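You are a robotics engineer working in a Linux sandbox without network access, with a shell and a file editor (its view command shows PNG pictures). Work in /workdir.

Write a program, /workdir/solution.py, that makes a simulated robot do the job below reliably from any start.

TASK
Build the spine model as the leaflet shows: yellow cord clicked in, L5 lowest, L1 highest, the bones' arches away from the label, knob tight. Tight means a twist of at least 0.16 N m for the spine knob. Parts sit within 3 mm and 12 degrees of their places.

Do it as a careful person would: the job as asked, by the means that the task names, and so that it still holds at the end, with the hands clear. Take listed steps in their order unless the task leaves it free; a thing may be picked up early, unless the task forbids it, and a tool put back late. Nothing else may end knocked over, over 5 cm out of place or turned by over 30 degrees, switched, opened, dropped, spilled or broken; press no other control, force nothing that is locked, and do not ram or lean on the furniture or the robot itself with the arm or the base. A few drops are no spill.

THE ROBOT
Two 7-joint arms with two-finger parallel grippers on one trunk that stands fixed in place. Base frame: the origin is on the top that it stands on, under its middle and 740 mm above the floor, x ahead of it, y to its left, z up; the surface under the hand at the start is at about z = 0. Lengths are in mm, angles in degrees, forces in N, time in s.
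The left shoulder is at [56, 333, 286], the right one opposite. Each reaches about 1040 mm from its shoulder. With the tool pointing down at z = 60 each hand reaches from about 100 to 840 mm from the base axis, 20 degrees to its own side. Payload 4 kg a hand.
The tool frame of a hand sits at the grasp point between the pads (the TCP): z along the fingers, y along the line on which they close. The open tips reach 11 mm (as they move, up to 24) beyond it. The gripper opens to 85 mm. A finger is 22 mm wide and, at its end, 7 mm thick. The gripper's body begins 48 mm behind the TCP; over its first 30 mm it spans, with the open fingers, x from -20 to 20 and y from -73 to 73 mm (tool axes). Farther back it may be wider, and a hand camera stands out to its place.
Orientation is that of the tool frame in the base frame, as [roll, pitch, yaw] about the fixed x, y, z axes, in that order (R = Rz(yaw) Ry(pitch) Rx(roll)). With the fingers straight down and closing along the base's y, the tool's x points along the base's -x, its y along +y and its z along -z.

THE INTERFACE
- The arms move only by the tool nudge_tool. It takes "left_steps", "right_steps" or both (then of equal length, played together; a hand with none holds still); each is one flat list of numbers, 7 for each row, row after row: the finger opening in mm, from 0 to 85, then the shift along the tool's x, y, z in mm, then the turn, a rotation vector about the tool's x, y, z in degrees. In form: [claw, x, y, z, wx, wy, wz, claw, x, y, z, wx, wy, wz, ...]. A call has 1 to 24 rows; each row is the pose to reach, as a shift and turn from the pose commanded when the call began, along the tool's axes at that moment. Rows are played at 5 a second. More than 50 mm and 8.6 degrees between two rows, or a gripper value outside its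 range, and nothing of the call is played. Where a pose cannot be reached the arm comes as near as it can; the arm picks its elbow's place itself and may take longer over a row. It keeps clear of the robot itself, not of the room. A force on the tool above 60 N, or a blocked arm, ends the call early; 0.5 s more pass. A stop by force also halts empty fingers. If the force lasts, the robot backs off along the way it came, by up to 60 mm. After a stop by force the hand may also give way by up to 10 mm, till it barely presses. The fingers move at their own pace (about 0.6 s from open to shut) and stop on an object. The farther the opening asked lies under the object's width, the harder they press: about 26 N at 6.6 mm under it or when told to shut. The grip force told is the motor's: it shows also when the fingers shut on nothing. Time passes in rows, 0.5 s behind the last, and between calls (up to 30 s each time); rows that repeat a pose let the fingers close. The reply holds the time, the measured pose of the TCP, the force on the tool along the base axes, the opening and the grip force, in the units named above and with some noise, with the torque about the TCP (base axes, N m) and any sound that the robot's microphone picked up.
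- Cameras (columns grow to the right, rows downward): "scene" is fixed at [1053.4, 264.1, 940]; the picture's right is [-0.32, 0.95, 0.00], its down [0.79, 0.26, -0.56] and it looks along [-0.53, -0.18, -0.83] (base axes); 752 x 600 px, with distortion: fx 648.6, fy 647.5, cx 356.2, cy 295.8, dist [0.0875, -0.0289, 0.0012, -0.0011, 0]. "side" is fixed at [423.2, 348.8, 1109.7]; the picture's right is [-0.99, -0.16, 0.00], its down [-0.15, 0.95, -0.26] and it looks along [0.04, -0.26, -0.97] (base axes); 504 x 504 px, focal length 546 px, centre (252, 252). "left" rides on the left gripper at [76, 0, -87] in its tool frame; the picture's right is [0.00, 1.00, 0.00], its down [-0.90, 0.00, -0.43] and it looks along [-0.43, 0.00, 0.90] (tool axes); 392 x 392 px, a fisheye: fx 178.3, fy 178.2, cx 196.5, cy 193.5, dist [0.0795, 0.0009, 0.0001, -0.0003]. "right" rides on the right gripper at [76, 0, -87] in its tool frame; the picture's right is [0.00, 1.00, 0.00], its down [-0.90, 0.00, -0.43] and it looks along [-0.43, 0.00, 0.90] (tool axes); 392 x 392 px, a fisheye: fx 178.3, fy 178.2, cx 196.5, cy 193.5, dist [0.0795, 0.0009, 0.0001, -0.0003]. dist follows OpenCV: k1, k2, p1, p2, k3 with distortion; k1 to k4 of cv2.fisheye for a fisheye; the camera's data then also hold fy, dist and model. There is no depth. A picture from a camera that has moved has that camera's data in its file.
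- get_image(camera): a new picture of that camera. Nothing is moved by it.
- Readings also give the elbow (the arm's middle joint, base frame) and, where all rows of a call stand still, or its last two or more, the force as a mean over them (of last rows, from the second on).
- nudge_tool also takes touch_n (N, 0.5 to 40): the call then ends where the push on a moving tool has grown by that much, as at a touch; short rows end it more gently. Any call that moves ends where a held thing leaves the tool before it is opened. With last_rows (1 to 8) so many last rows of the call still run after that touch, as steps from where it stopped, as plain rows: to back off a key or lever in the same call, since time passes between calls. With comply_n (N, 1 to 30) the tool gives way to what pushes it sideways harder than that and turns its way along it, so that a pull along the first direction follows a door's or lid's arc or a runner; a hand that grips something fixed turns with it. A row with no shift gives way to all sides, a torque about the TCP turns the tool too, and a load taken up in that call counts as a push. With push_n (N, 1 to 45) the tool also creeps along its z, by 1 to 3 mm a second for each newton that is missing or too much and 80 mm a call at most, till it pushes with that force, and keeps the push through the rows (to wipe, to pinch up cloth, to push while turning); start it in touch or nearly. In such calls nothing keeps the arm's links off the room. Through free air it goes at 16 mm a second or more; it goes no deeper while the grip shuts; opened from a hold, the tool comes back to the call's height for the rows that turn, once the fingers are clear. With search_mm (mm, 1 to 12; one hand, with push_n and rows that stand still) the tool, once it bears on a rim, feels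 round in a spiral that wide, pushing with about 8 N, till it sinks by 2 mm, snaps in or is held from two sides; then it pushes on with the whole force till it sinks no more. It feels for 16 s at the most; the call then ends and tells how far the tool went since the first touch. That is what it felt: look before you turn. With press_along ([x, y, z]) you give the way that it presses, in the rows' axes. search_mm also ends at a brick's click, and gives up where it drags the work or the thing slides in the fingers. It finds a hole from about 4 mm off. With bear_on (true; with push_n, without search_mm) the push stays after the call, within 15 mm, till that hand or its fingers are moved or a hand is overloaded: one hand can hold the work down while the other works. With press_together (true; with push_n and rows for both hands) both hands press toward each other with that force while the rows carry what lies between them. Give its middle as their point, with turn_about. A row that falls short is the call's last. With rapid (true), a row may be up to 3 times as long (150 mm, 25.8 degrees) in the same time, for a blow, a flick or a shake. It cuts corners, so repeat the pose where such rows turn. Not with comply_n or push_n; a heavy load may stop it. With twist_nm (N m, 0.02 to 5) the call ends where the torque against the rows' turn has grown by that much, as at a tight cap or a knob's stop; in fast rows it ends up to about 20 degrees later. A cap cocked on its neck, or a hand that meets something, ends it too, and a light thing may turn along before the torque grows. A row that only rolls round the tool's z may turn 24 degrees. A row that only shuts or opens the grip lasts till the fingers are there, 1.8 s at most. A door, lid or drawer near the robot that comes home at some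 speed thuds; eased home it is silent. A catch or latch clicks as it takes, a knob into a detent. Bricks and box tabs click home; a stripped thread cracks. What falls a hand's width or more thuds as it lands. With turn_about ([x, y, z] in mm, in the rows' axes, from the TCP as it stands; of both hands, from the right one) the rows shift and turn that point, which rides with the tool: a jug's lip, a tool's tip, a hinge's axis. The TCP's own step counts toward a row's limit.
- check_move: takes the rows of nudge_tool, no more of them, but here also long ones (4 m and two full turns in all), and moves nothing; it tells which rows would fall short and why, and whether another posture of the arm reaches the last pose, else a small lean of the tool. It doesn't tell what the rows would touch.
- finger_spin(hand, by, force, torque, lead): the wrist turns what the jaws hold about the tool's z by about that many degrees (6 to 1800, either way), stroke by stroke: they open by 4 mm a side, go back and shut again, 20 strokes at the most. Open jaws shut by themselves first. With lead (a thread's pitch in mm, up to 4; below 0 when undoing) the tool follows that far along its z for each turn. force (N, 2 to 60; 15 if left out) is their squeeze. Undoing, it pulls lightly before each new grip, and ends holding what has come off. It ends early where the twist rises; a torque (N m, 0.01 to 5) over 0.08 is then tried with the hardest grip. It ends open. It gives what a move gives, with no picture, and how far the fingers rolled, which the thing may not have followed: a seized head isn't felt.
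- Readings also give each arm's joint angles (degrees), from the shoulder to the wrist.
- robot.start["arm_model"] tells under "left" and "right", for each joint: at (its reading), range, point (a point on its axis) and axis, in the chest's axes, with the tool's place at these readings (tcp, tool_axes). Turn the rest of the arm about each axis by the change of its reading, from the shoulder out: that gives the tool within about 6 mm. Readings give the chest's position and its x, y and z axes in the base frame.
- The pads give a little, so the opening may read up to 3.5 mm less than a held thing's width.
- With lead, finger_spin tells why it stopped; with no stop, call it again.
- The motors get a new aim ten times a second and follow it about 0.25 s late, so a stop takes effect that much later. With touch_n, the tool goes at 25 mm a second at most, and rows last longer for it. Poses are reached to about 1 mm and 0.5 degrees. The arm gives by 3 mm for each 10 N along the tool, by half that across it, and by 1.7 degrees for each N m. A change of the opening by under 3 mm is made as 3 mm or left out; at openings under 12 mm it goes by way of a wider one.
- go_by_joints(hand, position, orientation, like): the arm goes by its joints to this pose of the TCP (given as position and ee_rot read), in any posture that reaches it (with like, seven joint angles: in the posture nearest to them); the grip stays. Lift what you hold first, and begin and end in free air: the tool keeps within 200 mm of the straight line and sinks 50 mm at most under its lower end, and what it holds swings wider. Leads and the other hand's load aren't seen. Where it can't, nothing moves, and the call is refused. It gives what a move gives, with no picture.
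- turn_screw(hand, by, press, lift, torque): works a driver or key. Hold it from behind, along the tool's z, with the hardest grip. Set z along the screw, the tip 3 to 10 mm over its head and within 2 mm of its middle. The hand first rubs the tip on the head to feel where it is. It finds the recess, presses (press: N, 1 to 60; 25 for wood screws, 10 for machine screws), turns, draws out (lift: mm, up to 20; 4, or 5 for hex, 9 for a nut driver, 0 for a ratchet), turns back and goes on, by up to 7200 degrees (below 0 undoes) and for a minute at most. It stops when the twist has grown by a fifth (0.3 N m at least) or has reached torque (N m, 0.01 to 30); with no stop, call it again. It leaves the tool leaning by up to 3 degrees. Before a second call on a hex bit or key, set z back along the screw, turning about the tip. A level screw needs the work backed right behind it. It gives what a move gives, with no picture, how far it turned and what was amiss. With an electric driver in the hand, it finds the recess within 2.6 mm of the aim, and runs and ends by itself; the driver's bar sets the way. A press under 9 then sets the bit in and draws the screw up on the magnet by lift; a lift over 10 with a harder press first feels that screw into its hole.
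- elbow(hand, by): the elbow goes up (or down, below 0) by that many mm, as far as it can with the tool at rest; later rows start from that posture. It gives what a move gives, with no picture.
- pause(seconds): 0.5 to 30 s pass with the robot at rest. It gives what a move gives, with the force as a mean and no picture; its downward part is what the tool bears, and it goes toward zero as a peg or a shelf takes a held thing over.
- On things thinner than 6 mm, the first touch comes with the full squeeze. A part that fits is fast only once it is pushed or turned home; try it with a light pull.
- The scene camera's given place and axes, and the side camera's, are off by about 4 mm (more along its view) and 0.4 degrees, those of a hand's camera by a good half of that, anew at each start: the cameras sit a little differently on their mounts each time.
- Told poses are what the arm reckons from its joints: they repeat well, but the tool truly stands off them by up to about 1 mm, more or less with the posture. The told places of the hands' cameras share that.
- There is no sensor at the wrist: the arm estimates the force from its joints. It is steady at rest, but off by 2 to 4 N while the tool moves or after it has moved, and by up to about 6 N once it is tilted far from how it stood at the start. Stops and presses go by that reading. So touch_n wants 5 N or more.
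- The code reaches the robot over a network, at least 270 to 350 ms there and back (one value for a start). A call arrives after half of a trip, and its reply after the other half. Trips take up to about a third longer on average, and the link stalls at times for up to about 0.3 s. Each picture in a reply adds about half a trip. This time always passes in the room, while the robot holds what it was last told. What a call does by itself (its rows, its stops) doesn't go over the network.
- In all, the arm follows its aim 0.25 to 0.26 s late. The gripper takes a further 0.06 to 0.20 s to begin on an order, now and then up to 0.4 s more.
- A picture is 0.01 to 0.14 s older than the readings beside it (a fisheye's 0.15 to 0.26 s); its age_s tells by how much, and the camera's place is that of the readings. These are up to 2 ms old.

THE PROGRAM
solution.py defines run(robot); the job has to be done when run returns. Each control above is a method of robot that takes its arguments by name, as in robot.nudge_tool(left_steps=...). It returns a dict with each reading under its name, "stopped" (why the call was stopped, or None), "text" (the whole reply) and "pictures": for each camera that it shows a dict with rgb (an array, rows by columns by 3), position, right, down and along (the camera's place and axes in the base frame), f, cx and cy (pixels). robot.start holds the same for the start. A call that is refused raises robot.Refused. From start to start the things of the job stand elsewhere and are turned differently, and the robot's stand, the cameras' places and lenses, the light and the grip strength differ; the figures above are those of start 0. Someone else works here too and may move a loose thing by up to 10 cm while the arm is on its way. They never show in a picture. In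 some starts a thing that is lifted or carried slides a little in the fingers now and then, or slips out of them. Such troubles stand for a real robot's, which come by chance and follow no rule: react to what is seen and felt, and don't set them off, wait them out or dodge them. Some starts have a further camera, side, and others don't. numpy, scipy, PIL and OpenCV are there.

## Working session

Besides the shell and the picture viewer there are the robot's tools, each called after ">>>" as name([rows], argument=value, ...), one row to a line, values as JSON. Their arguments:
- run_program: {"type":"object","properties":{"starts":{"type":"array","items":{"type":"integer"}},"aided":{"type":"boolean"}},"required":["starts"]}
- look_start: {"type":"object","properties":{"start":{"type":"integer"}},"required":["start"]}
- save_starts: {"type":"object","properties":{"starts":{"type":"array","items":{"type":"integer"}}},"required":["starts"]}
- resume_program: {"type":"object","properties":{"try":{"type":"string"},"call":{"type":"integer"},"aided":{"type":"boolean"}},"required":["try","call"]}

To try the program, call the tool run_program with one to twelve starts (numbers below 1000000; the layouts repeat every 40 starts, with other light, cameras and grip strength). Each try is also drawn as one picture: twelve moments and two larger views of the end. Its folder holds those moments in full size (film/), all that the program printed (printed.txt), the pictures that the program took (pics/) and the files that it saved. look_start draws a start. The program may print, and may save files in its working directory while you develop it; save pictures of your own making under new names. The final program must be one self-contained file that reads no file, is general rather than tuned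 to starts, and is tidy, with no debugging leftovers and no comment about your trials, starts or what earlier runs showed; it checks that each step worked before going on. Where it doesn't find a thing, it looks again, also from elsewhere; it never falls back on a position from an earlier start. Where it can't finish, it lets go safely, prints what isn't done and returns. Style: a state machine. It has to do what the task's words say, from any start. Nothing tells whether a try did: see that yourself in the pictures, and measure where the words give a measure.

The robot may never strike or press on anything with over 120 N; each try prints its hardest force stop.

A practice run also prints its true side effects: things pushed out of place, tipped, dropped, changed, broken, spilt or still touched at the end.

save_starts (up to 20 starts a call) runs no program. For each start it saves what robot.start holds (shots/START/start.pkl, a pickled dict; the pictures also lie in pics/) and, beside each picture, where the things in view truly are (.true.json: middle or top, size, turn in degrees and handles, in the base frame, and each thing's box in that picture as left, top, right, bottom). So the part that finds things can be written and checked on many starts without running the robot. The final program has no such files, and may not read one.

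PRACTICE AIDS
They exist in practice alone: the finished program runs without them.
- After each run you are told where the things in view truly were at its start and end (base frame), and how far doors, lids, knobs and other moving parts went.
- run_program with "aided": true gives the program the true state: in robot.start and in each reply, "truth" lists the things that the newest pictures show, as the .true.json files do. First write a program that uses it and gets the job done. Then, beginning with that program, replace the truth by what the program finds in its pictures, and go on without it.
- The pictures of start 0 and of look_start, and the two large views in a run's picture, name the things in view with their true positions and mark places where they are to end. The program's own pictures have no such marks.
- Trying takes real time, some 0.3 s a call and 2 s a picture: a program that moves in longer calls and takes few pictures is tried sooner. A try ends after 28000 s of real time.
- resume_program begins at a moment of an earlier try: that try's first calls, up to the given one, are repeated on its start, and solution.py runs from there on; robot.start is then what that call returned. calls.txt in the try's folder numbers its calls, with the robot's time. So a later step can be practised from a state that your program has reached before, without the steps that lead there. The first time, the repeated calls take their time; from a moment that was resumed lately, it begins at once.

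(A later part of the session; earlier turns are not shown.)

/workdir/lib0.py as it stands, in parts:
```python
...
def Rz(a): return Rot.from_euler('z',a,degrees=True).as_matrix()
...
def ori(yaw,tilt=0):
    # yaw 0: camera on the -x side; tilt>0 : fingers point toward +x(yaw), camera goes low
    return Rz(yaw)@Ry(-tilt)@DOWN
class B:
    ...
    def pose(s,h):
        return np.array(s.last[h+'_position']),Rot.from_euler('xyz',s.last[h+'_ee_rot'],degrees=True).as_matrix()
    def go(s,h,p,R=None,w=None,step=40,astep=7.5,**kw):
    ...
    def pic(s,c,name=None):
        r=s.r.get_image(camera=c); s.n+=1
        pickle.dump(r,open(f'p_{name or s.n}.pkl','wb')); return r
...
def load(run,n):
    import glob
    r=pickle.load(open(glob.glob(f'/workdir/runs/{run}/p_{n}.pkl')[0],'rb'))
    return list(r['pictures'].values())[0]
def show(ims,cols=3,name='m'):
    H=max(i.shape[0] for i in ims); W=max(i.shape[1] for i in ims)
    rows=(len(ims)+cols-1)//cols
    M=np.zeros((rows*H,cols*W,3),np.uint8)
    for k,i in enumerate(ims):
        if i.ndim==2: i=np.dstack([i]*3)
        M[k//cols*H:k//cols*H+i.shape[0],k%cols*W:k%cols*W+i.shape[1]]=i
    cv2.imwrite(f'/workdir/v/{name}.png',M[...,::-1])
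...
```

View /workdir/v/m.png

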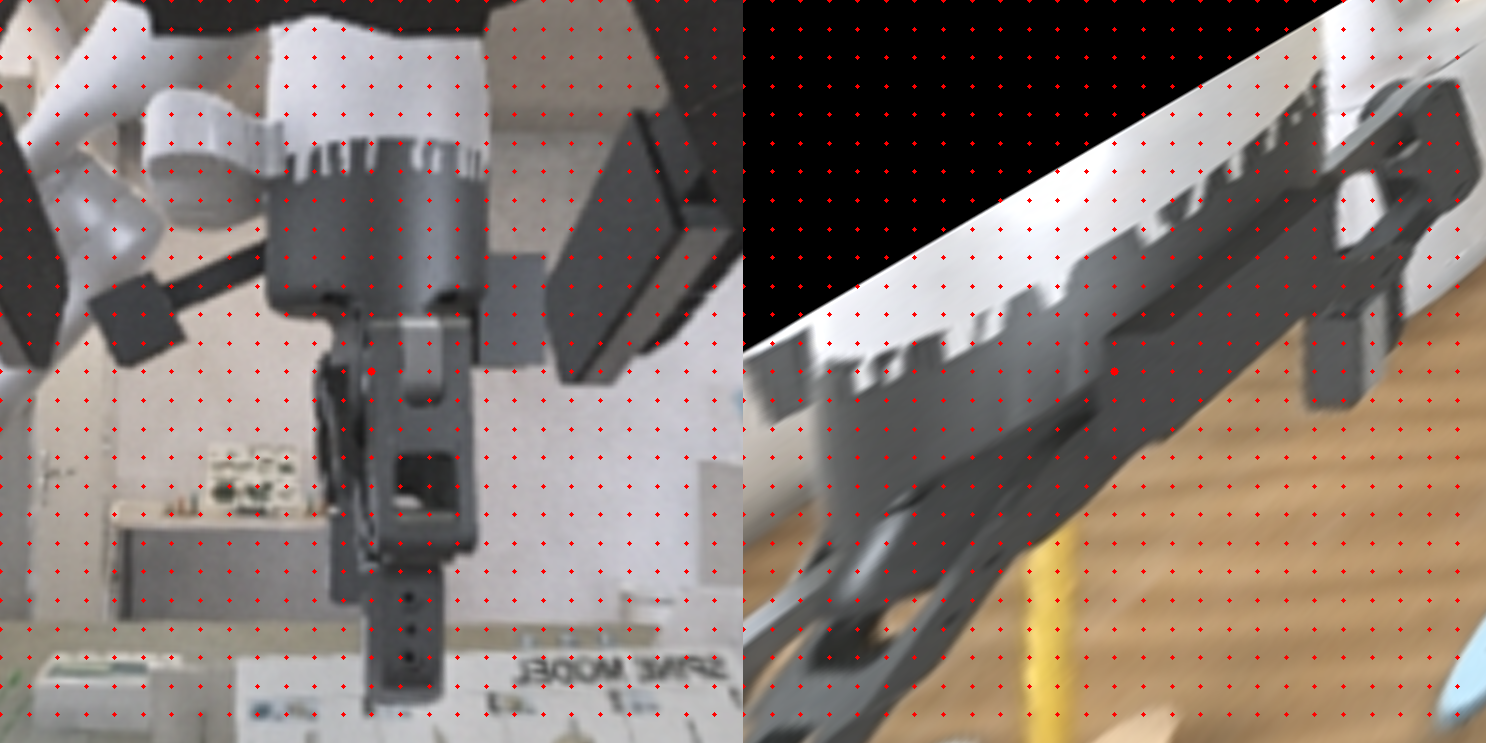

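```bash
cd /workdir; cat > solution.py <<'E'
import sys,os,time
sys.path.insert(0,'/workdir')
from lib0 import *
def brief(r,h,tag=''):
    extra=[l for l in r['text'].split('\n') if not l.startswith(('left','right','chest','time'))]
    print(tag,r['time'],r[h+'_position'],r[h+'_ee_rot'],'F',r[h+'_force'],'w',r[h+'_gripper_width'],r[h+'_grip_force'],r['stopped'],extra)
def tr(b,name,near):
    r=b.r.get_image(camera='side')
    T=[t for t in r['truth'] if t['name']==name]
    t=min(T,key=lambda t:np.hypot(*(np.array(t['centre'][:2])-near[:2])))
    print('   truth',t); return t
def run(robot):
    b=B(robot); h='right'
    b.go('left',[430,400,380],ori(0))
    rod=np.array([375,121,0.]); Z=np.array([0,0,1.])
    # sacrum: yaw -172, hole 11 mm toward the front (local -y)
    sy=-172; c=np.array([240,53,0.]); hole=c+Rz(sy)@[0,-11,0]
    R=ori(sy+180)
    b.go(h,c+Z*330,R); b.go(h,c+Z*80,R); brief(b.go(h,c+Z*30,R),h,'at')
    brief(b.go(h,c+Z*30,R,w=0),h,'shut')
    brief(b.go(h,c+Z*300,R),h,'up'); b.pic(h,'held'); tr(b,'sacrum',c)
    R=ori(-82+180); q=rod+Rz(-82)@[0,11,0]
    brief(b.go(h,q+Z*300,R),h,'over'); b.pic(h,'over');tr(b,'sacrum',rod)
    brief(b.go(h,q+Z*275,R),h,'over');
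    brief(b.go(h,q+Z*205,R,step=5,touch_n=8),h,'on'); b.pic(h,'on');tr(b,'sacrum',rod)
    brief(b.go(h,b.pose(h)[0],R,w=85),h,'open');
    brief(robot.pause(seconds=1),h); b.pic(h,'after');tr(b,'sacrum',rod)
    b.go(h,q+Z*330,R)
    c=np.array([445,-80,0.]); R=ori(148-90)
    b.go(h,c+Z*330,R,w=65); b.go(h,c+Z*60,R); brief(b.go(h,c+Z*21,R),h,'at')
    brief(b.go(h,c+Z*21,R,w=42),h,'shut')
    brief(b.go(h,c+Z*300,R),h,'up'); b.pic(h,'held2'); tr(b,'spinal disc',c)
    R=ori(-82+90); q=rod
    brief(b.go(h,q+Z*300,R),h,'over'); b.pic(h,'over2');tr(b,'spinal disc',rod)
    brief(b.go(h,q+Z*268,R),h,'over');
    brief(b.go(h,q+Z*205,R,step=5,touch_n=8),h,'on'); b.pic(h,'on2');tr(b,'spinal disc',rod)
    brief(b.go(h,b.pose(h)[0],R,w=85),h,'open');
    brief(robot.pause(seconds=1),h); b.pic(h,'after2');tr(b,'spinal disc',rod)
    b.go(h,q+Z*330,R)
E
```

```text
(no output)
```

>>> run_program(starts=[0], aided=true)

```text
start 0: the program ran to its end; ended at 54 s after 39 calls; force stops 0; side effects: spine sacrum on the floor; picture: runs/005_start0/film.png
truly, at the start (base frame, mm): spine stand middle [375.0, 121.0, 121.0], turned -82.0 degrees; sacrum middle [240.0, 53.0, 18.0], turned -172.0 degrees; spinal disc middle [69.0, 83.0, 5.0], turned -74.0 degrees; vertebra middle [744.0, 7.0, 15.0], turned -169.0 degrees; spinal disc middle [98.0, -134.0, 5.0], turned -164.0 degrees; vertebra middle [582.0, -87.0, 15.0], turned 155.0 degrees; spinal disc middle [153.0, 187.0, 5.0], turned 62.0 degrees; vertebra middle [584.0, 65.0, 15.0], turned 180.0 degrees; spinal disc middle [445.0, -80.0, 5.0], turned 148.0 degrees; vertebra middle [633.0, 202.0, 15.0], turned -12.0 degrees; spinal disc middle [347.0, -183.0, 5.0], turned -108.0 degrees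; vertebra middle [871.0, -19.0, 15.0], turned -45.0 degrees; spinal disc middle [341.0, 9.0, 5.0], turned -4.0 degrees; yellow nerve cord middle [209.0, -122.0, 96.0], turned -87.0 degrees; spine knob middle [277.0, -28.0, 8.0], turned 160.0 degrees; leaflet middle [657.0, -276.0, 133.0], turned 176.0 degrees
truly, at the end (base frame, mm): spine stand middle [375.0, 121.0, 121.0], turned -82.0 degrees; sacrum middle [974.0, 619.0, -722.0], turned -39.0 degrees; spinal disc middle [69.0, 83.0, 5.0], turned -74.0 degrees; vertebra middle [744.0, 7.0, 15.0], turned -169.0 degrees; spinal disc middle [98.0, -134.0, 5.0], turned -164.0 degrees; vertebra middle [582.0, -87.0, 15.0], turned 155.0 degrees; spinal disc middle [153.0, 187.0, 5.0], turned 62.0 degrees; vertebra middle [584.0, 65.0, 15.0], turned 180.0 degrees; spinal disc middle [375.0, 121.0, 25.0], turned 99.0 degrees; vertebra middle [633.0, 202.0, 15.0], turned -12.0 degrees; spinal disc middle [347.0, -183.0, 5.0], turned -108.0 degrees; vertebra middle [871.0, -19.0, 15.0], turned -45.0 degrees; spinal disc middle [341.0, 9.0, 5.0], turned -4.0 degrees; yellow nerve cord middle [209.0, -122.0, 96.0], turned -87.0 degrees; spine knob middle [277.0, -28.0, 8.0], turned 160.0 degrees; cord block middle [209.0, -122.0, 16.0], turned -177.0 degrees
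0.1, -1.1] w 55.1 25.7 None []
   truth {'name': 'sacrum', 'centre': [373.0, 121.0, 285.0], 'size': [88.0, 56.0, 36.0], 'yaw': -90.0, 'tilt': 3, 'foot_top_z': [265.0, 306.0]}
over 19.1 [374.9, 117.1, 297.1] [-179.7, 0.3, -88.4] F [-0.9, 0.1, -1.8] w 55.1 25.9 None []
on 21.3 [376.4, 117.7, 274.5] [-179.6, 0.3, -86.8] F [-1.5, -0.9, 1.3] w 55.1 25.2 stopped in row 7 (right hand): the force on the tool changed by as much as was asked; the commanded pose now lies on the row's line, as far along as the tool got ["stopped in row 7 (right hand): the force on the tool changed by as much as was asked; the commanded pose now lies on the row's line, as far along as the tool got"]
   truth {'name': 'sacrum', 'centre': [376.0, 122.0, 260.0], 'size': [88.0, 56.0, 36.0], 'yaw': -87.0, 'tilt': 3, 'foot_top_z': [239.0, 281.0]}
open 23.8 [375.5, 117.2, 274.4] [-179.7, 0.3, -86.3] F [-0.3, -0.8, 0.3] w 85.3 0.1 None ['heard: thud']
 25.7 [375.5, 117.2, 274.4] [-179.7, 0.3, -86.3] F [-0.5, -0.5, 0.3] w 85.3 0.1 None ['heard: thud, thud']
   truth {'name': 'sacrum', 'centre': [974.0, 619.0, -722.0], 'size': [88.0, 56.0, 36.0], 'yaw': -39.0, 'tilt': 180, 'foot_top_z': [-740.0, -704.0]}
at 33.6 [445.3, -80.5, 20.7] [179.8, 0.1, -121.8] F [-0.4, 0.6, 0.9] w 65.2 0.0 None []
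shut 35.4 [445.0, -79.4, 21.5] [179.8, 0.1, -122.2] F [-0.9, 0.4, 0.1] w 49.0 20.0 None []
up 37.8 [444.1, -78.8, 300.2] [-179.8, 0.0, -122.2] F [-0.7, 0.1, -1.6] w 49.0 20.1 None []
   truth {'name': 'spinal disc', 'centre': [444.0, -79.0, 283.0], 'size': [49.0, 33.0, 9.0], 'yaw': 148.0, 'tilt': 1, 'foot_top_z': [278.0, 288.0]}
over 41.2 [373.9, 120.5, 299.5] [-179.9, 0.1, -171.9] F [-1.1, 0.0, -1.2] w 49.0 20.0 None []
   truth {'name': 'spinal disc', 'centre': [374.0, 120.0, 283.0], 'size': [49.0, 33.0, 9.0], 'yaw': 98.0, 'tilt': 1, 'foot_top_z': [278.0, 287.0]}
over 43.5 [376.2, 120.9, 268.5] [-179.9, 0.0, -171.9] F [-0.7, 0.2, -1.5] w 49.0 20.0 None []
on 47.1 [374.7, 121.2, 204.1] [179.8, -0.1, -171.9] F [0.1, -0.2, 0.0] w 49.0 20.7 None []
   truth {'name': 'spinal disc', 'centre': [374.0, 122.0, 188.0], 'size': [49.0, 33.0, 9.0], 'yaw': 98.0, 'tilt': 0, 'foot_top_z': [183.0, 192.0]}
open 49.4 [374.5, 121.6, 204.5] [-179.8, 0.0, -171.9] F [-0.2, 0.1, 0.3] w 85.0 0.1 None []
 51.2 [374.4, 121.6, 204.5] [-179.8, 0.0, -171.8] F [-0.3, 0.0, 0.2] w 85.0 0.0 None []
   truth {'name': 'spinal disc', 'centre': [375.0, 121.0, 25.0], 'size': [49.0, 33.0, 9.0], 'yaw': 99.0, 'tilt': 0, 'foot_top_z': [20.0, 29.0]}
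```

```bash
cd /workdir; head -8 runs/005_start0/printed.txt | cut -c1-700; python3 -c "
from lib0 import *
L=lambda n:load('005*',n)
up=lambda n:cv2.resize(L(n)['rgb'],(600,600),interpolation=cv2.INTER_CUBIC)
show([up(n) for n in ['held','over','on','over2','on2','after2']])
"
```

```text
at 8.1 [239.4, 53.1, 30.0] [-180.0, 0.1, -172.0] F [-0.7, 0.1, 1.0] w 85.3 0.1 None []
shut 9.8 [240.6, 52.7, 30.1] [-180.0, -0.3, -172.0] F [-0.6, 0.8, 0.8] w 55.1 25.8 None []
up 12.2 [239.9, 53.1, 300.2] [-180.0, -0.1, -171.9] F [-0.3, 0.6, -3.0] w 55.1 25.0 None []
   truth {'name': 'sacrum', 'centre': [244.0, 55.0, 286.0], 'size': [88.0, 56.0, 36.0], 'yaw': -172.0, 'tilt': 4, 'foot_top_z': [265.0, 307.0]}
over 17.0 [374.2, 116.9, 299.1] [-179.9, -0.1, -89.1] F [-1.3, 0.1, -1.1] w 55.1 25.7 None []
   truth {'name': 'sacrum', 'centre': [373.0, 121.0, 285.0], 'size': [88.0, 56.0, 36.0], 'yaw': -90.0, 'tilt': 3, 'foot_top_z': [265.0, 306.0]}
over 19.1 [374.9, 117.1, 297.1] [-179.7, 0.3, -88.4] F [-0.9, 0.1, -1.8] w 55.1 25.9 None []
on 21.3 [376.4, 117.7, 274.5] [-179.6, 0.3, -86.8] F [-1.5, -0.9, 1.3] w 55.1 25.2 stopped in row 7 (right hand): the force on the tool changed by as much as was asked; the commanded pose now lies on the row's line, as far along as the tool got ["stopped in row 7 (right hand): the force on the tool changed by as much as was asked; the commanded pose now lies on the row's line, as far along as the tool got"]
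```

View /workdir/v/m.png

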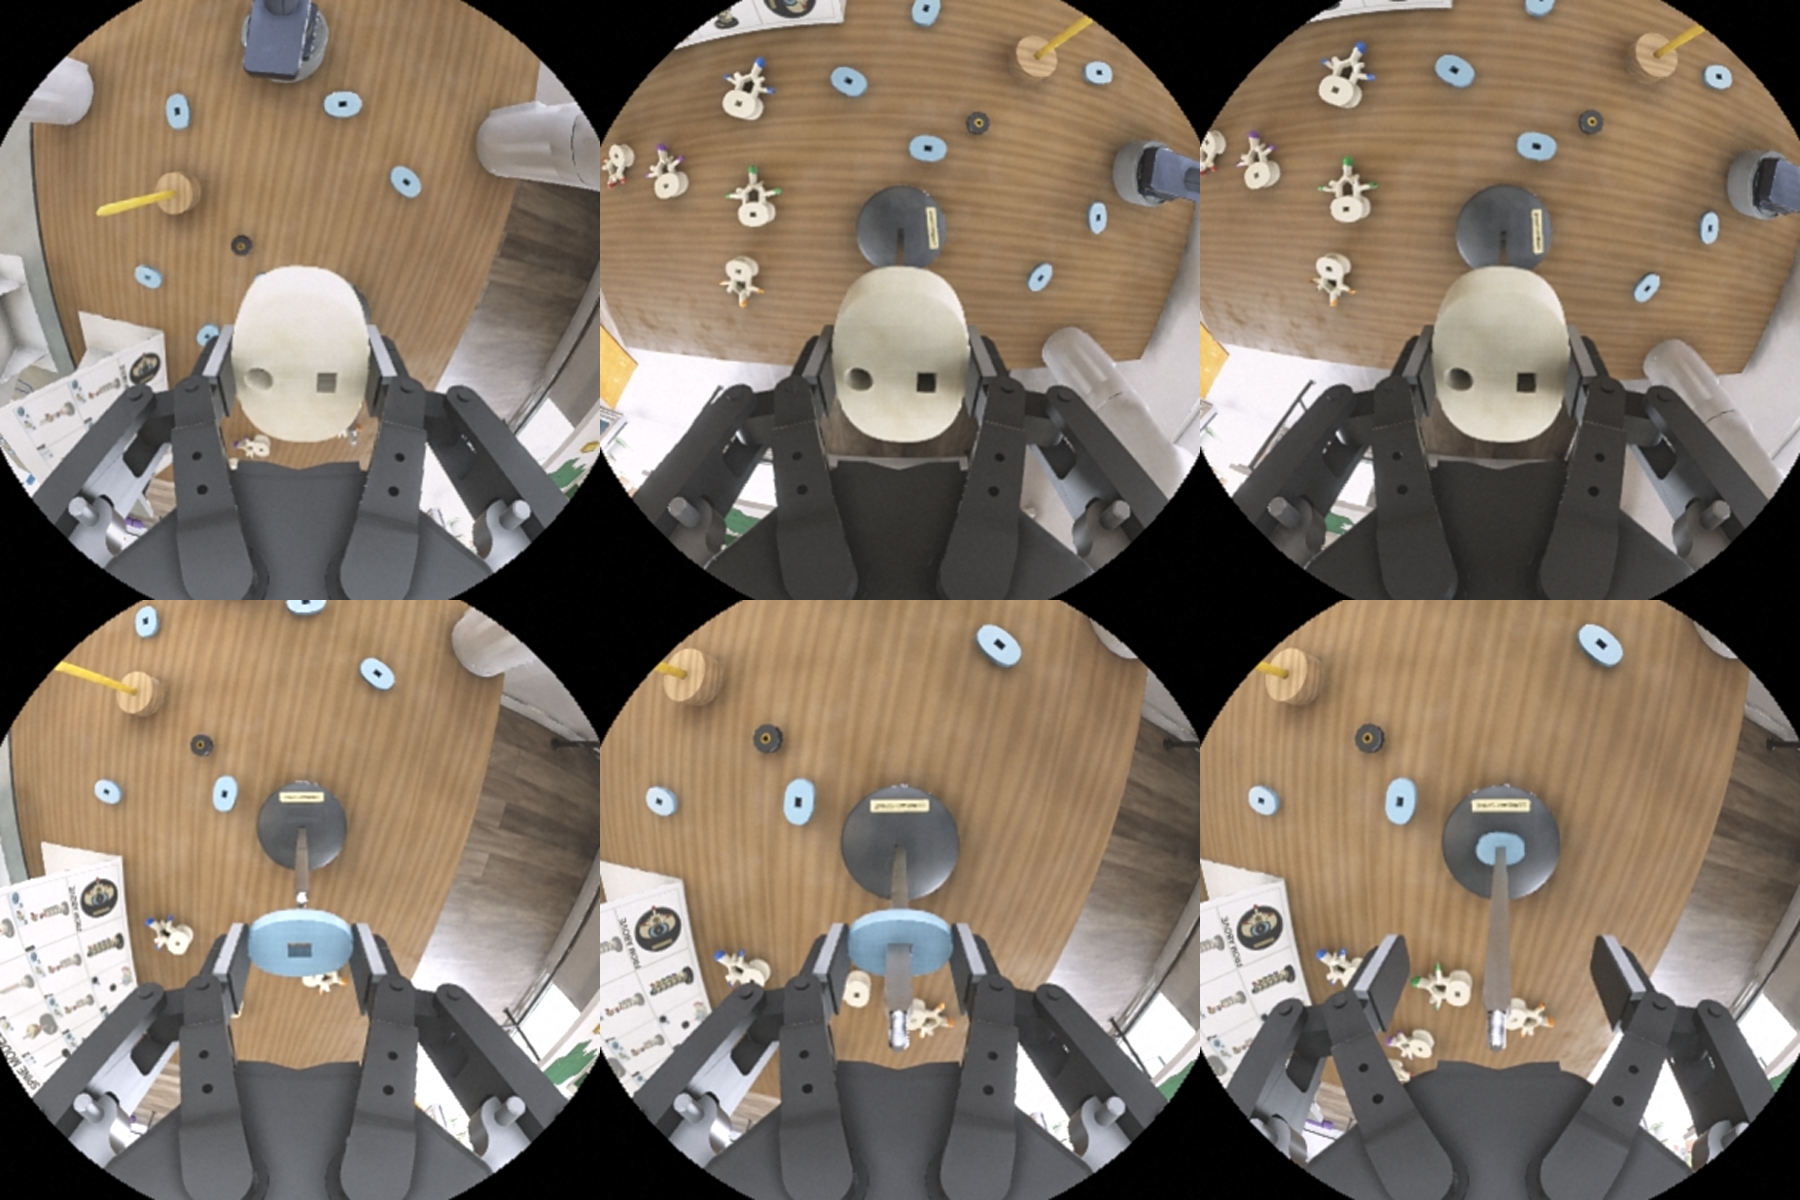

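>>> save_starts(starts=[41,82,123,164,205,1006,2007,5008,10009,20010,50011,100012,300013,500014,700015,900016,999977,4018,6019,8020])

```text
shots/41: start.pkl, pics/000_scene.true.json, pics/000_right.true.json, pics/000_left.true.json, pics/000_side.true.json
shots/82: start.pkl, pics/000_scene.true.json, pics/000_right.true.json, pics/000_left.true.json, pics/000_side.true.json
shots/123: start.pkl, pics/000_scene.true.json, pics/000_right.true.json, pics/000_left.true.json, pics/000_side.true.json
shots/164: start.pkl, pics/000_scene.true.json, pics/000_right.true.json, pics/000_left.true.json, pics/000_side.true.json
shots/205: start.pkl, pics/000_scene.true.json, pics/000_right.true.json, pics/000_left.true.json, pics/000_side.true.json
shots/1006: start.pkl, pics/000_scene.true.json, pics/000_right.true.json, pics/000_left.true.json, pics/000_side.true.json
shots/2007: start.pkl, pics/000_scene.true.json, pics/000_right.true.json, pics/000_left.true.json, pics/000_side.true.json
shots/5008: start.pkl, pics/000_scene.true.json, pics/000_right.true.json, pics/000_left.true.json, pics/000_side.true.json
shots/10009: start.pkl, pics/000_scene.true.json, pics/000_right.true.json, pics/000_left.true.json, pics/000_side.true.json
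shots/20010: start.pkl, pics/000_scene.true.json, pics/000_right.true.json, pics/000_left.true.json, pics/000_side.true.json
shots/50011: start.pkl, pics/000_scene.true.json, pics/000_right.true.json, pics/000_left.true.json, pics/000_side.true.json
shots/100012: start.pkl, pics/000_scene.true.json, pics/000_right.true.json, pics/000_left.true.json, pics/000_side.true.json
shots/300013: start.pkl, pics/000_scene.true.json, pics/000_right.true.json, pics/000_left.true.json, pics/000_side.true.json
shots/500014: start.pkl, pics/000_scene.true.json, pics/000_right.true.json, pics/000_left.true.json, pics/000_side.true.json
shots/700015: start.pkl, pics/000_scene.true.json, pics/000_right.true.json, pics/000_left.true.json, pics/000_side.true.json
shots/900016: start.pkl, pics/000_scene.true.json, pics/000_right.true.json, pics/000_left.true.json, pics/000_side.true.json
shots/999977: start.pkl, pics/000_scene.true.json, pics/000_right.true.json, pics/000_left.true.json, pics/000_side.true.json
shots/4018: start.pkl, pics/000_scene.true.json, pics/000_right.true.json, pics/000_left.true.json, pics/000_side.true.json
shots/6019: start.pkl, pics/000_scene.true.json, pics/000_right.true.json, pics/000_left.true.json, pics/000_side.true.json
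shots/8020: start.pkl, pics/000_scene.true.json, pics/000_right.true.json, pics/000_left.true.json, pics/000_side.true.json
```

```bash
cd /workdir; python3 -c "
from lib0 import *
ims=[]
for s in [41, 82, 123, 164, 205, 1006, 2007, 5008, 10009, 20010, 50011, 100012, 300013, 500014, 700015, 900016, 999977, 4018, 6019, 8020]:
    d=pickle.load(open(f'shots/{s}/start.pkl','rb'))
    P=d['pictures']; print(s,list(P),P['right']['rgb'].shape,P['right']['f'],P['right'].get('model'),P['right']['cx'],P['scene']['rgb'].shape,P['scene']['f'], np.round(P['right']['position']-d['right_position']))
    ims.append(cv2.resize(P['right']['rgb'],(350,350),interpolation=cv2.INTER_AREA))
show(ims,5)
"
```

```text
41 ['scene', 'right', 'left', 'side'] (392, 392, 3) 178.3 fisheye 196.5 (600, 752, 3) 614.5 [-76.  -0.  87.]
82 ['scene', 'right', 'left', 'side'] (392, 392, 3) 178.3 fisheye 196.5 (600, 752, 3) 592.1 [-76.   0.  86.]
123 ['scene', 'right', 'left', 'side'] (392, 392, 3) 178.3 fisheye 196.5 (600, 752, 3) 682.7 [-76.   0.  86.]
164 ['scene', 'right', 'left', 'side'] (392, 392, 3) 178.3 fisheye 196.5 (600, 752, 3) 623.8 [-76.  -1.  86.]
205 ['scene', 'right', 'left', 'side'] (392, 392, 3) 178.3 fisheye 196.5 (600, 752, 3) 824.7 [-76.   0.  86.]
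1006 ['scene', 'right', 'left', 'side'] (392, 392, 3) 178.3 fisheye 196.5 (600, 752, 3) 741.8 [-76.   0.  86.]
2007 ['scene', 'right', 'left', 'side'] (392, 392, 3) 178.3 fisheye 196.5 (600, 752, 3) 824.7 [-76.   0.  86.]
5008 ['scene', 'right', 'left', 'side'] (392, 392, 3) 178.3 fisheye 196.5 (600, 752, 3) 618.6 [-76.   1.  87.]
10009 ['scene', 'right', 'left', 'side'] (392, 392, 3) 178.3 fisheye 196.5 (600, 752, 3) 698.3 [-76.   0.  87.]
20010 ['scene', 'right', 'left', 'side'] (392, 392, 3) 178.3 fisheye 196.5 (600, 752, 3) 646.6 [-76.   0.  86.]
50011 ['scene', 'right', 'left', 'side'] (392, 392, 3) 178.3 fisheye 196.5 (600, 752, 3) 585.6 [-76.   0.  87.]
100012 ['scene', 'right', 'left', 'side'] (392, 392, 3) 178.3 fisheye 196.5 (600, 752, 3) 652.1 [-75.   1.  86.]
300013 ['scene', 'right', 'left', 'side'] (392, 392, 3) 178.3 fisheye 196.5 (600, 752, 3) 824.7 [-76.   0.  86.]
500014 ['scene', 'right', 'left', 'side'] (392, 392, 3) 178.3 fisheye 196.5 (600, 752, 3) 595.5 [-76.   0.  86.]
700015 ['scene', 'right', 'left', 'side'] (392, 392, 3) 178.3 fisheye 196.5 (600, 752, 3) 653.3 [-75.   0.  87.]
900016 ['scene', 'right', 'left', 'side'] (392, 392, 3) 178.3 fisheye 196.5 (600, 752, 3) 824.7 [-76.   0.  86.]
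999977 ['scene', 'right', 'left', 'side'] (392, 392, 3) 178.3 fisheye 196.5 (600, 752, 3) 669.8 [-76.   0.  86.]
4018 ['scene', 'right', 'left', 'side'] (392, 392, 3) 178.3 fisheye 196.5 (600, 752, 3) 630.6 [-76.   1.  87.]
6019 ['scene', 'right', 'left', 'side'] (392, 392, 3) 178.3 fisheye 196.5 (600, 752, 3) 587.3 [-76.  -0.  87.]
8020 ['scene', 'right', 'left', 'side'] (392, 392, 3) 178.3 fisheye 196.5 (600, 752, 3) 605.2 [-76.  -0.  87.]
```

View /workdir/v/m.png

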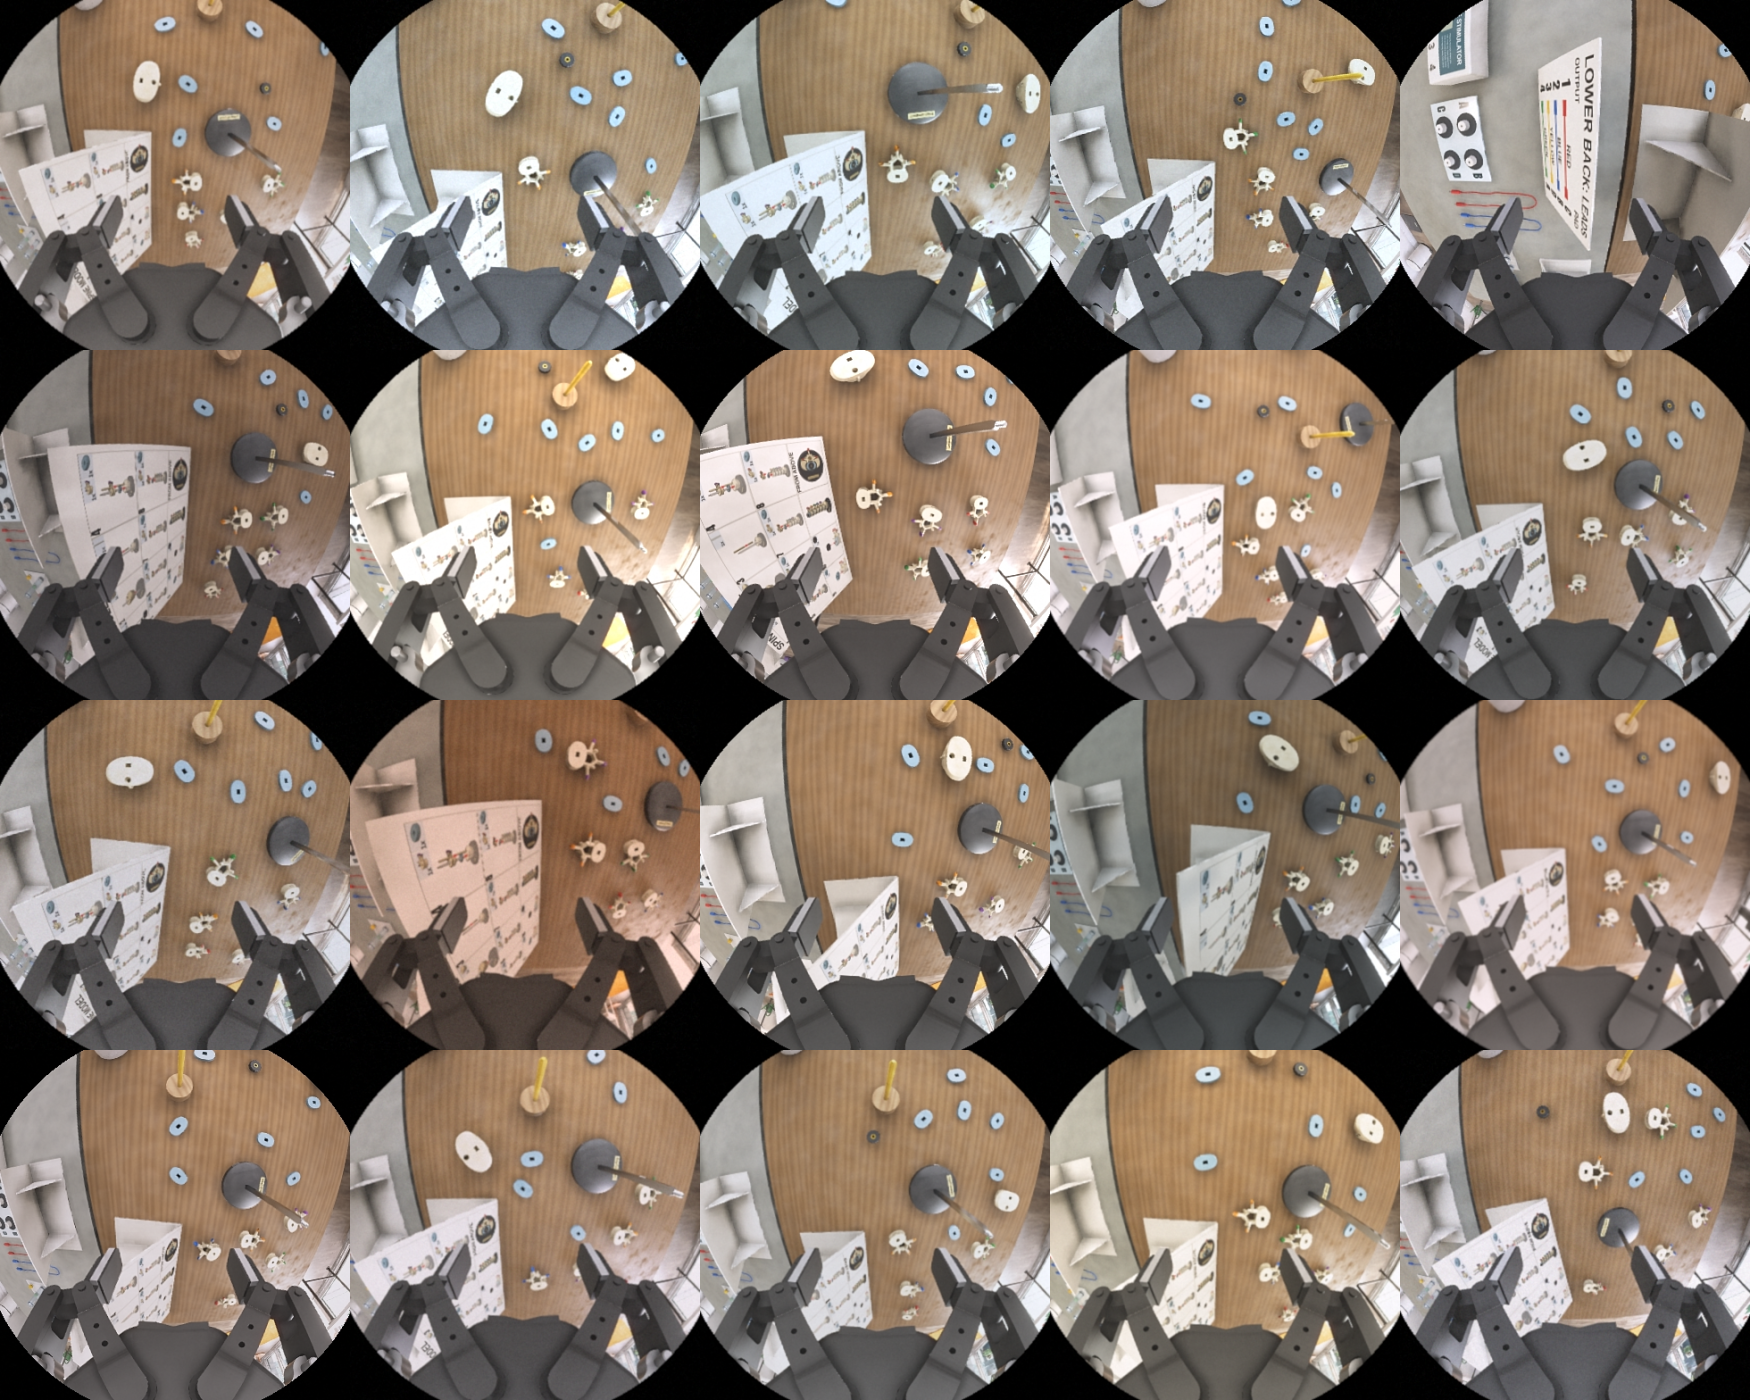

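```bash
cd /workdir; cat > lib1.py <<'E'
from lib0 import *
Z=np.array([0,0,1.])
class A:
    def __init__(s,robot,h):
        s.r=robot; s.h=h; s.last=robot.start; s.w=85; s.sync()
    def meas(s):
        return np.array(s.last[s.h+'_position']),Rot.from_euler('xyz',s.last[s.h+'_ee_rot'],degrees=True).as_matrix()
    def sync(s): s.p,s.R=s.meas()
    def rows(s,poses,hold=1,**kw):
        poses=list(poses)+[poses[-1]]*hold
        for k in range(0,len(poses),24):
            rows=[]
            for p,R in poses[k:k+24]:
                rows+=[float(s.w)]+list(map(float,s.R.T@(p-s.p)))+list(map(float,Rot.from_matrix(s.R.T@R).as_rotvec(degrees=True)))
            s.last=s.r.nudge_tool(**{s.h+'_steps':rows},**kw)
            s.p,s.R=p,R
            if s.last['stopped'] or 'push_n' in kw: s.sync(); break
        return s.last
    def go(s,p=None,R=None,w=None,step=45,astep=8,hold=1,spin=0,**kw):
        p=s.p if p is None else np.array(p,float); R=s.R if R is None else R
        if w is not None: s.w=w
        rv=Rot.from_matrix(R@s.R.T).as_rotvec(degrees=True)+[0,0,spin]
        n=int(max(1,np.ceil(np.linalg.norm(p-s.p)/step),np.ceil(np.linalg.norm(rv)/astep)))
        return s.rows([(s.p+(p-s.p)*i/n,Rot.from_rotvec(rv*i/n,degrees=True).as_matrix()@s.R) for i in range(1,n+1)],hold,**kw)
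    def say(s,tag='',j=False):
        r=s.last;h=s.h;p,R=s.meas()
        extra=[l for l in r['text'].split('\n') if not l.startswith(('left_','right_','chest','time','left joints allow','right joints allow'))]
        print(tag,r['time'],r[h+'_position'],'e',np.round(p-s.p,1),np.round(Rot.from_matrix(R@s.R.T).as_rotvec(degrees=True),2),'F',r[h+'_force'],'w',r[h+'_gripper_width'],r[h+'_grip_force'],extra, (r[h+'_joint angles'],r[h+'_elbow']) if j else '')
    def pic(s,name,c=None):
        r=s.r.get_image(camera=c or s.h); pickle.dump(r,open(f'p_{name}.pkl','wb')); return r
E
cat > solution.py <<'E'
import sys,os,time
sys.path.insert(0,'/workdir')
from lib1 import *
def run(robot):
    a=A(robot,'left'); b=A(robot,'right')
    b.go([300,-480,400],ori(0)); b.say('park',1)
    a.go([430,330,350],ori(0)); a.say('',1)
    for yaw in (0,-90,-180,-270):
        a.go([450,30,330],ori(yaw)); a.say(f'y{yaw}',1)
        a.go([450,30,300]); a.say()
        a.go([450,30,290],step=5); a.say()
        a.go([450,30,280],step=5,touch_n=6); a.say()
        p,R=a.meas(); a.go(a.p+(a.p-p)); a.say('corr')
        a.go(a.p-Z*10,step=5,touch_n=6); a.say()
        a.go([450,30,330])
    a.go([450,30,330],ori(-180))
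    for p in ([69,83,330],[60,-222,330],[161,200,330],[700,200,330],[300,-240,330],[450,30,330]):
        a.go(p); a.say(str(p),1); a.sync()
    for p in ([69,83,20],[51,-222,20],[161,318,20],[900,0,20]):
        rows=[]
        for q in ([p[0],p[1],330],p):
            rows+=[85]+list(map(float,a.R.T@(np.array(q)-a.p)))+[0,0,0]
        r=robot.check_move(left_steps=rows); print(p,r)
    r=robot.go_by_joints(hand='left',position=[400,300,400],orientation=[180,0,180]); a.last=r; a.sync(); a.say('gbj',1)
    r=robot.elbow(hand='left',by=100); a.last=r; a.say('elbow',1)
    a.go([300,0,400],ori(-1));a.pic('post')
    a.go([300,0,400],ori(-90));a.go([300,0,400],ori(-180,30));a.pic('post2'); a.say('',1)
E
```

```text
(no output)
```

>>> run_program(starts=[0])

```text
start 0: the program ran to its end; ended at 86 s after 48 calls; force stops 0; side effects: none; picture: runs/007_start0/film.png
truly, at the start (base frame, mm): spine stand middle [375.0, 121.0, 121.0], turned -82.0 degrees; sacrum middle [240.0, 53.0, 18.0], turned -172.0 degrees; spinal disc middle [69.0, 83.0, 5.0], turned -74.0 degrees; vertebra middle [744.0, 7.0, 15.0], turned -169.0 degrees; spinal disc middle [98.0, -134.0, 5.0], turned -164.0 degrees; vertebra middle [582.0, -87.0, 15.0], turned 155.0 degrees; spinal disc middle [153.0, 187.0, 5.0], turned 62.0 degrees; vertebra middle [584.0, 65.0, 15.0], turned 180.0 degrees; spinal disc middle [445.0, -80.0, 5.0], turned 148.0 degrees; vertebra middle [633.0, 202.0, 15.0], turned -12.0 degrees; spinal disc middle [347.0, -183.0, 5.0], turned -108.0 degrees; vertebra middle [871.0, -19.0, 15.0], turned -45.0 degrees; spinal disc middle [341.0, 9.0, 5.0], turned -4.0 degrees; yellow nerve cord middle [209.0, -122.0, 96.0], turned -87.0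 degrees; spine knob middle [277.0, -28.0, 8.0], turned 160.0 degrees; leaflet middle [657.0, -276.0, 133.0], turned 176.0 degrees
truly, at the end (base frame, mm): spine stand middle [375.0, 121.0, 121.0], turned -82.0 degrees; sacrum middle [240.0, 53.0, 18.0], turned -172.0 degrees; spinal disc middle [69.0, 83.0, 5.0], turned -74.0 degrees; vertebra middle [744.0, 7.0, 15.0], turned -169.0 degrees; spinal disc middle [98.0, -134.0, 5.0], turned -164.0 degrees; vertebra middle [582.0, -87.0, 15.0], turned 155.0 degrees; spinal disc middle [153.0, 187.0, 5.0], turned 62.0 degrees; vertebra middle [584.0, 65.0, 15.0], turned 180.0 degrees; spinal disc middle [445.0, -80.0, 5.0], turned 148.0 degrees; vertebra middle [633.0, 202.0, 15.0], turned -12.0 degrees; spinal disc middle [347.0, -183.0, 5.0], turned -108.0 degrees; vertebra middle [871.0, -19.0, 15.0], turned -45.0 degrees; spinal disc middle [341.0, 9.0, 5.0], turned -4.0 degrees; yellow nerve cord middle [209.0, -122.0, 96.0], turned -87.0 degrees; spine knob middle [277.0, -28.0, 8.0], turned 160.0 degrees; lead chart middle [490.0, -559.0, 89.0], turned 0.0 degrees
[450.2, 31.0, 328.8] e [ 0.2  1.  -1.2] [-0.11  0.08 -0.  ] F [-0.7, -1.0, 1.3] w 85.3 0.1 [] ([2.2, 46.7, -84.0, 69.1, 47.5, 99.6, 98.6], [362.1, 328.9, 578.9])
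[69, 83, 20] {'stopped': None, 'text': 'every row is in reach', 'every row is in reach': '', 'pictures': {}}
[51, -222, 20] {'stopped': None, 'text': 'left hand would fall short: row 2 (row 2: the arm would meet the other arm; short by 275.0 mm and 0.0 degrees; no clear posture reaches the last pose from here; it does with the tool turned by [-30.0, -4.0, 0.0] degrees about the base axes)', 'left hand would fall short': 'row 2 (row 2: the arm would meet the other arm; short by 275.0 mm and 0.0 degrees; no clear posture reaches the last pose from here; it does with the tool turned by [-30.0, -4.0, 0.0] degrees about the base axes)', 'pictures': {}}
[161, 318, 20] {'stopped': None, 'text': "left hand would fall short: row 2 (row 2: the arm would meet the robot's body; short by 246.0 mm and 0.0 degrees; no clear posture reaches the last pose from here; it does with the tool turned by [-4.0, 30.0, 0.0] degrees about the base axes)", 'left hand would fall short': "row 2 (row 2: the arm would meet the robot's body; short by 246.0 mm and 0.0 degrees; no clear posture reaches the last pose from here; it does with the tool turned by [-4.0, 30.0, 0.0] degrees about the base axes)", 'pictures': {}}
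[900, 0, 20] {'stopped': None, 'text': 'left hand would fall short: row 1, 2 (row 1: joint 4, 6 at its end (1 is at the shoulder); short by 273.0 mm and 0.0 degrees; no clear posture reaches the last pose from here)', 'left hand would fall short': 'row 1, 2 (row 1: joint 4, 6 at its end (1 is at the shoulder); short by 273.0 mm and 0.0 degrees; no clear posture reaches the last pose from here)', 'pictures': {}}
gbj 75.8 [400.3, 299.9, 399.7] e [0. 0. 0.] [0. 0. 0.] F [2.2, 0.5, 0.3] w 85.3 0.1 [] ([-56.9, 19.2, -85.2, 84.1, 19.0, 94.0, 153.4], [122.9, 447.0, 685.0])
elbow 77.7 [400.4, 299.8, 399.8] e [ 0.1 -0.1  0.1] [0.  0.1 0.1] F [1.0, 0.6, 0.1] w 85.3 0.1 ['left hand out of reach, approached as far as the arm can: row 1'] ([-49.0, 10.3, -64.6, 84.1, 9.1, 91.4, 165.0], [99.1, 389.1, 701.0])
 85.5 [299.6, -0.2, 399.2] e [-0.4 -0.2 -0.8] [ 20.36 -20.43  75.87] F [1.6, -0.7, 0.1] w 85.3 0.1 ['left hand out of reach, approached as far as the arm can: row 2 (row 2: joint 6, 7 at its end (1 is at the shoulder); short by 1.0 mm and 3.0 degrees)'] ([12.6, 53.5, -117.0, 73.7, 53.9, 117.5, 175.6], [390.1, 271.0, 541.2])
```

```bash
cd /workdir; cat runs/006_start0/printed.txt | cut -c1-900 | head -34
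```

```text
cat: runs/006_start0/printed.txt: No such file or directory
```

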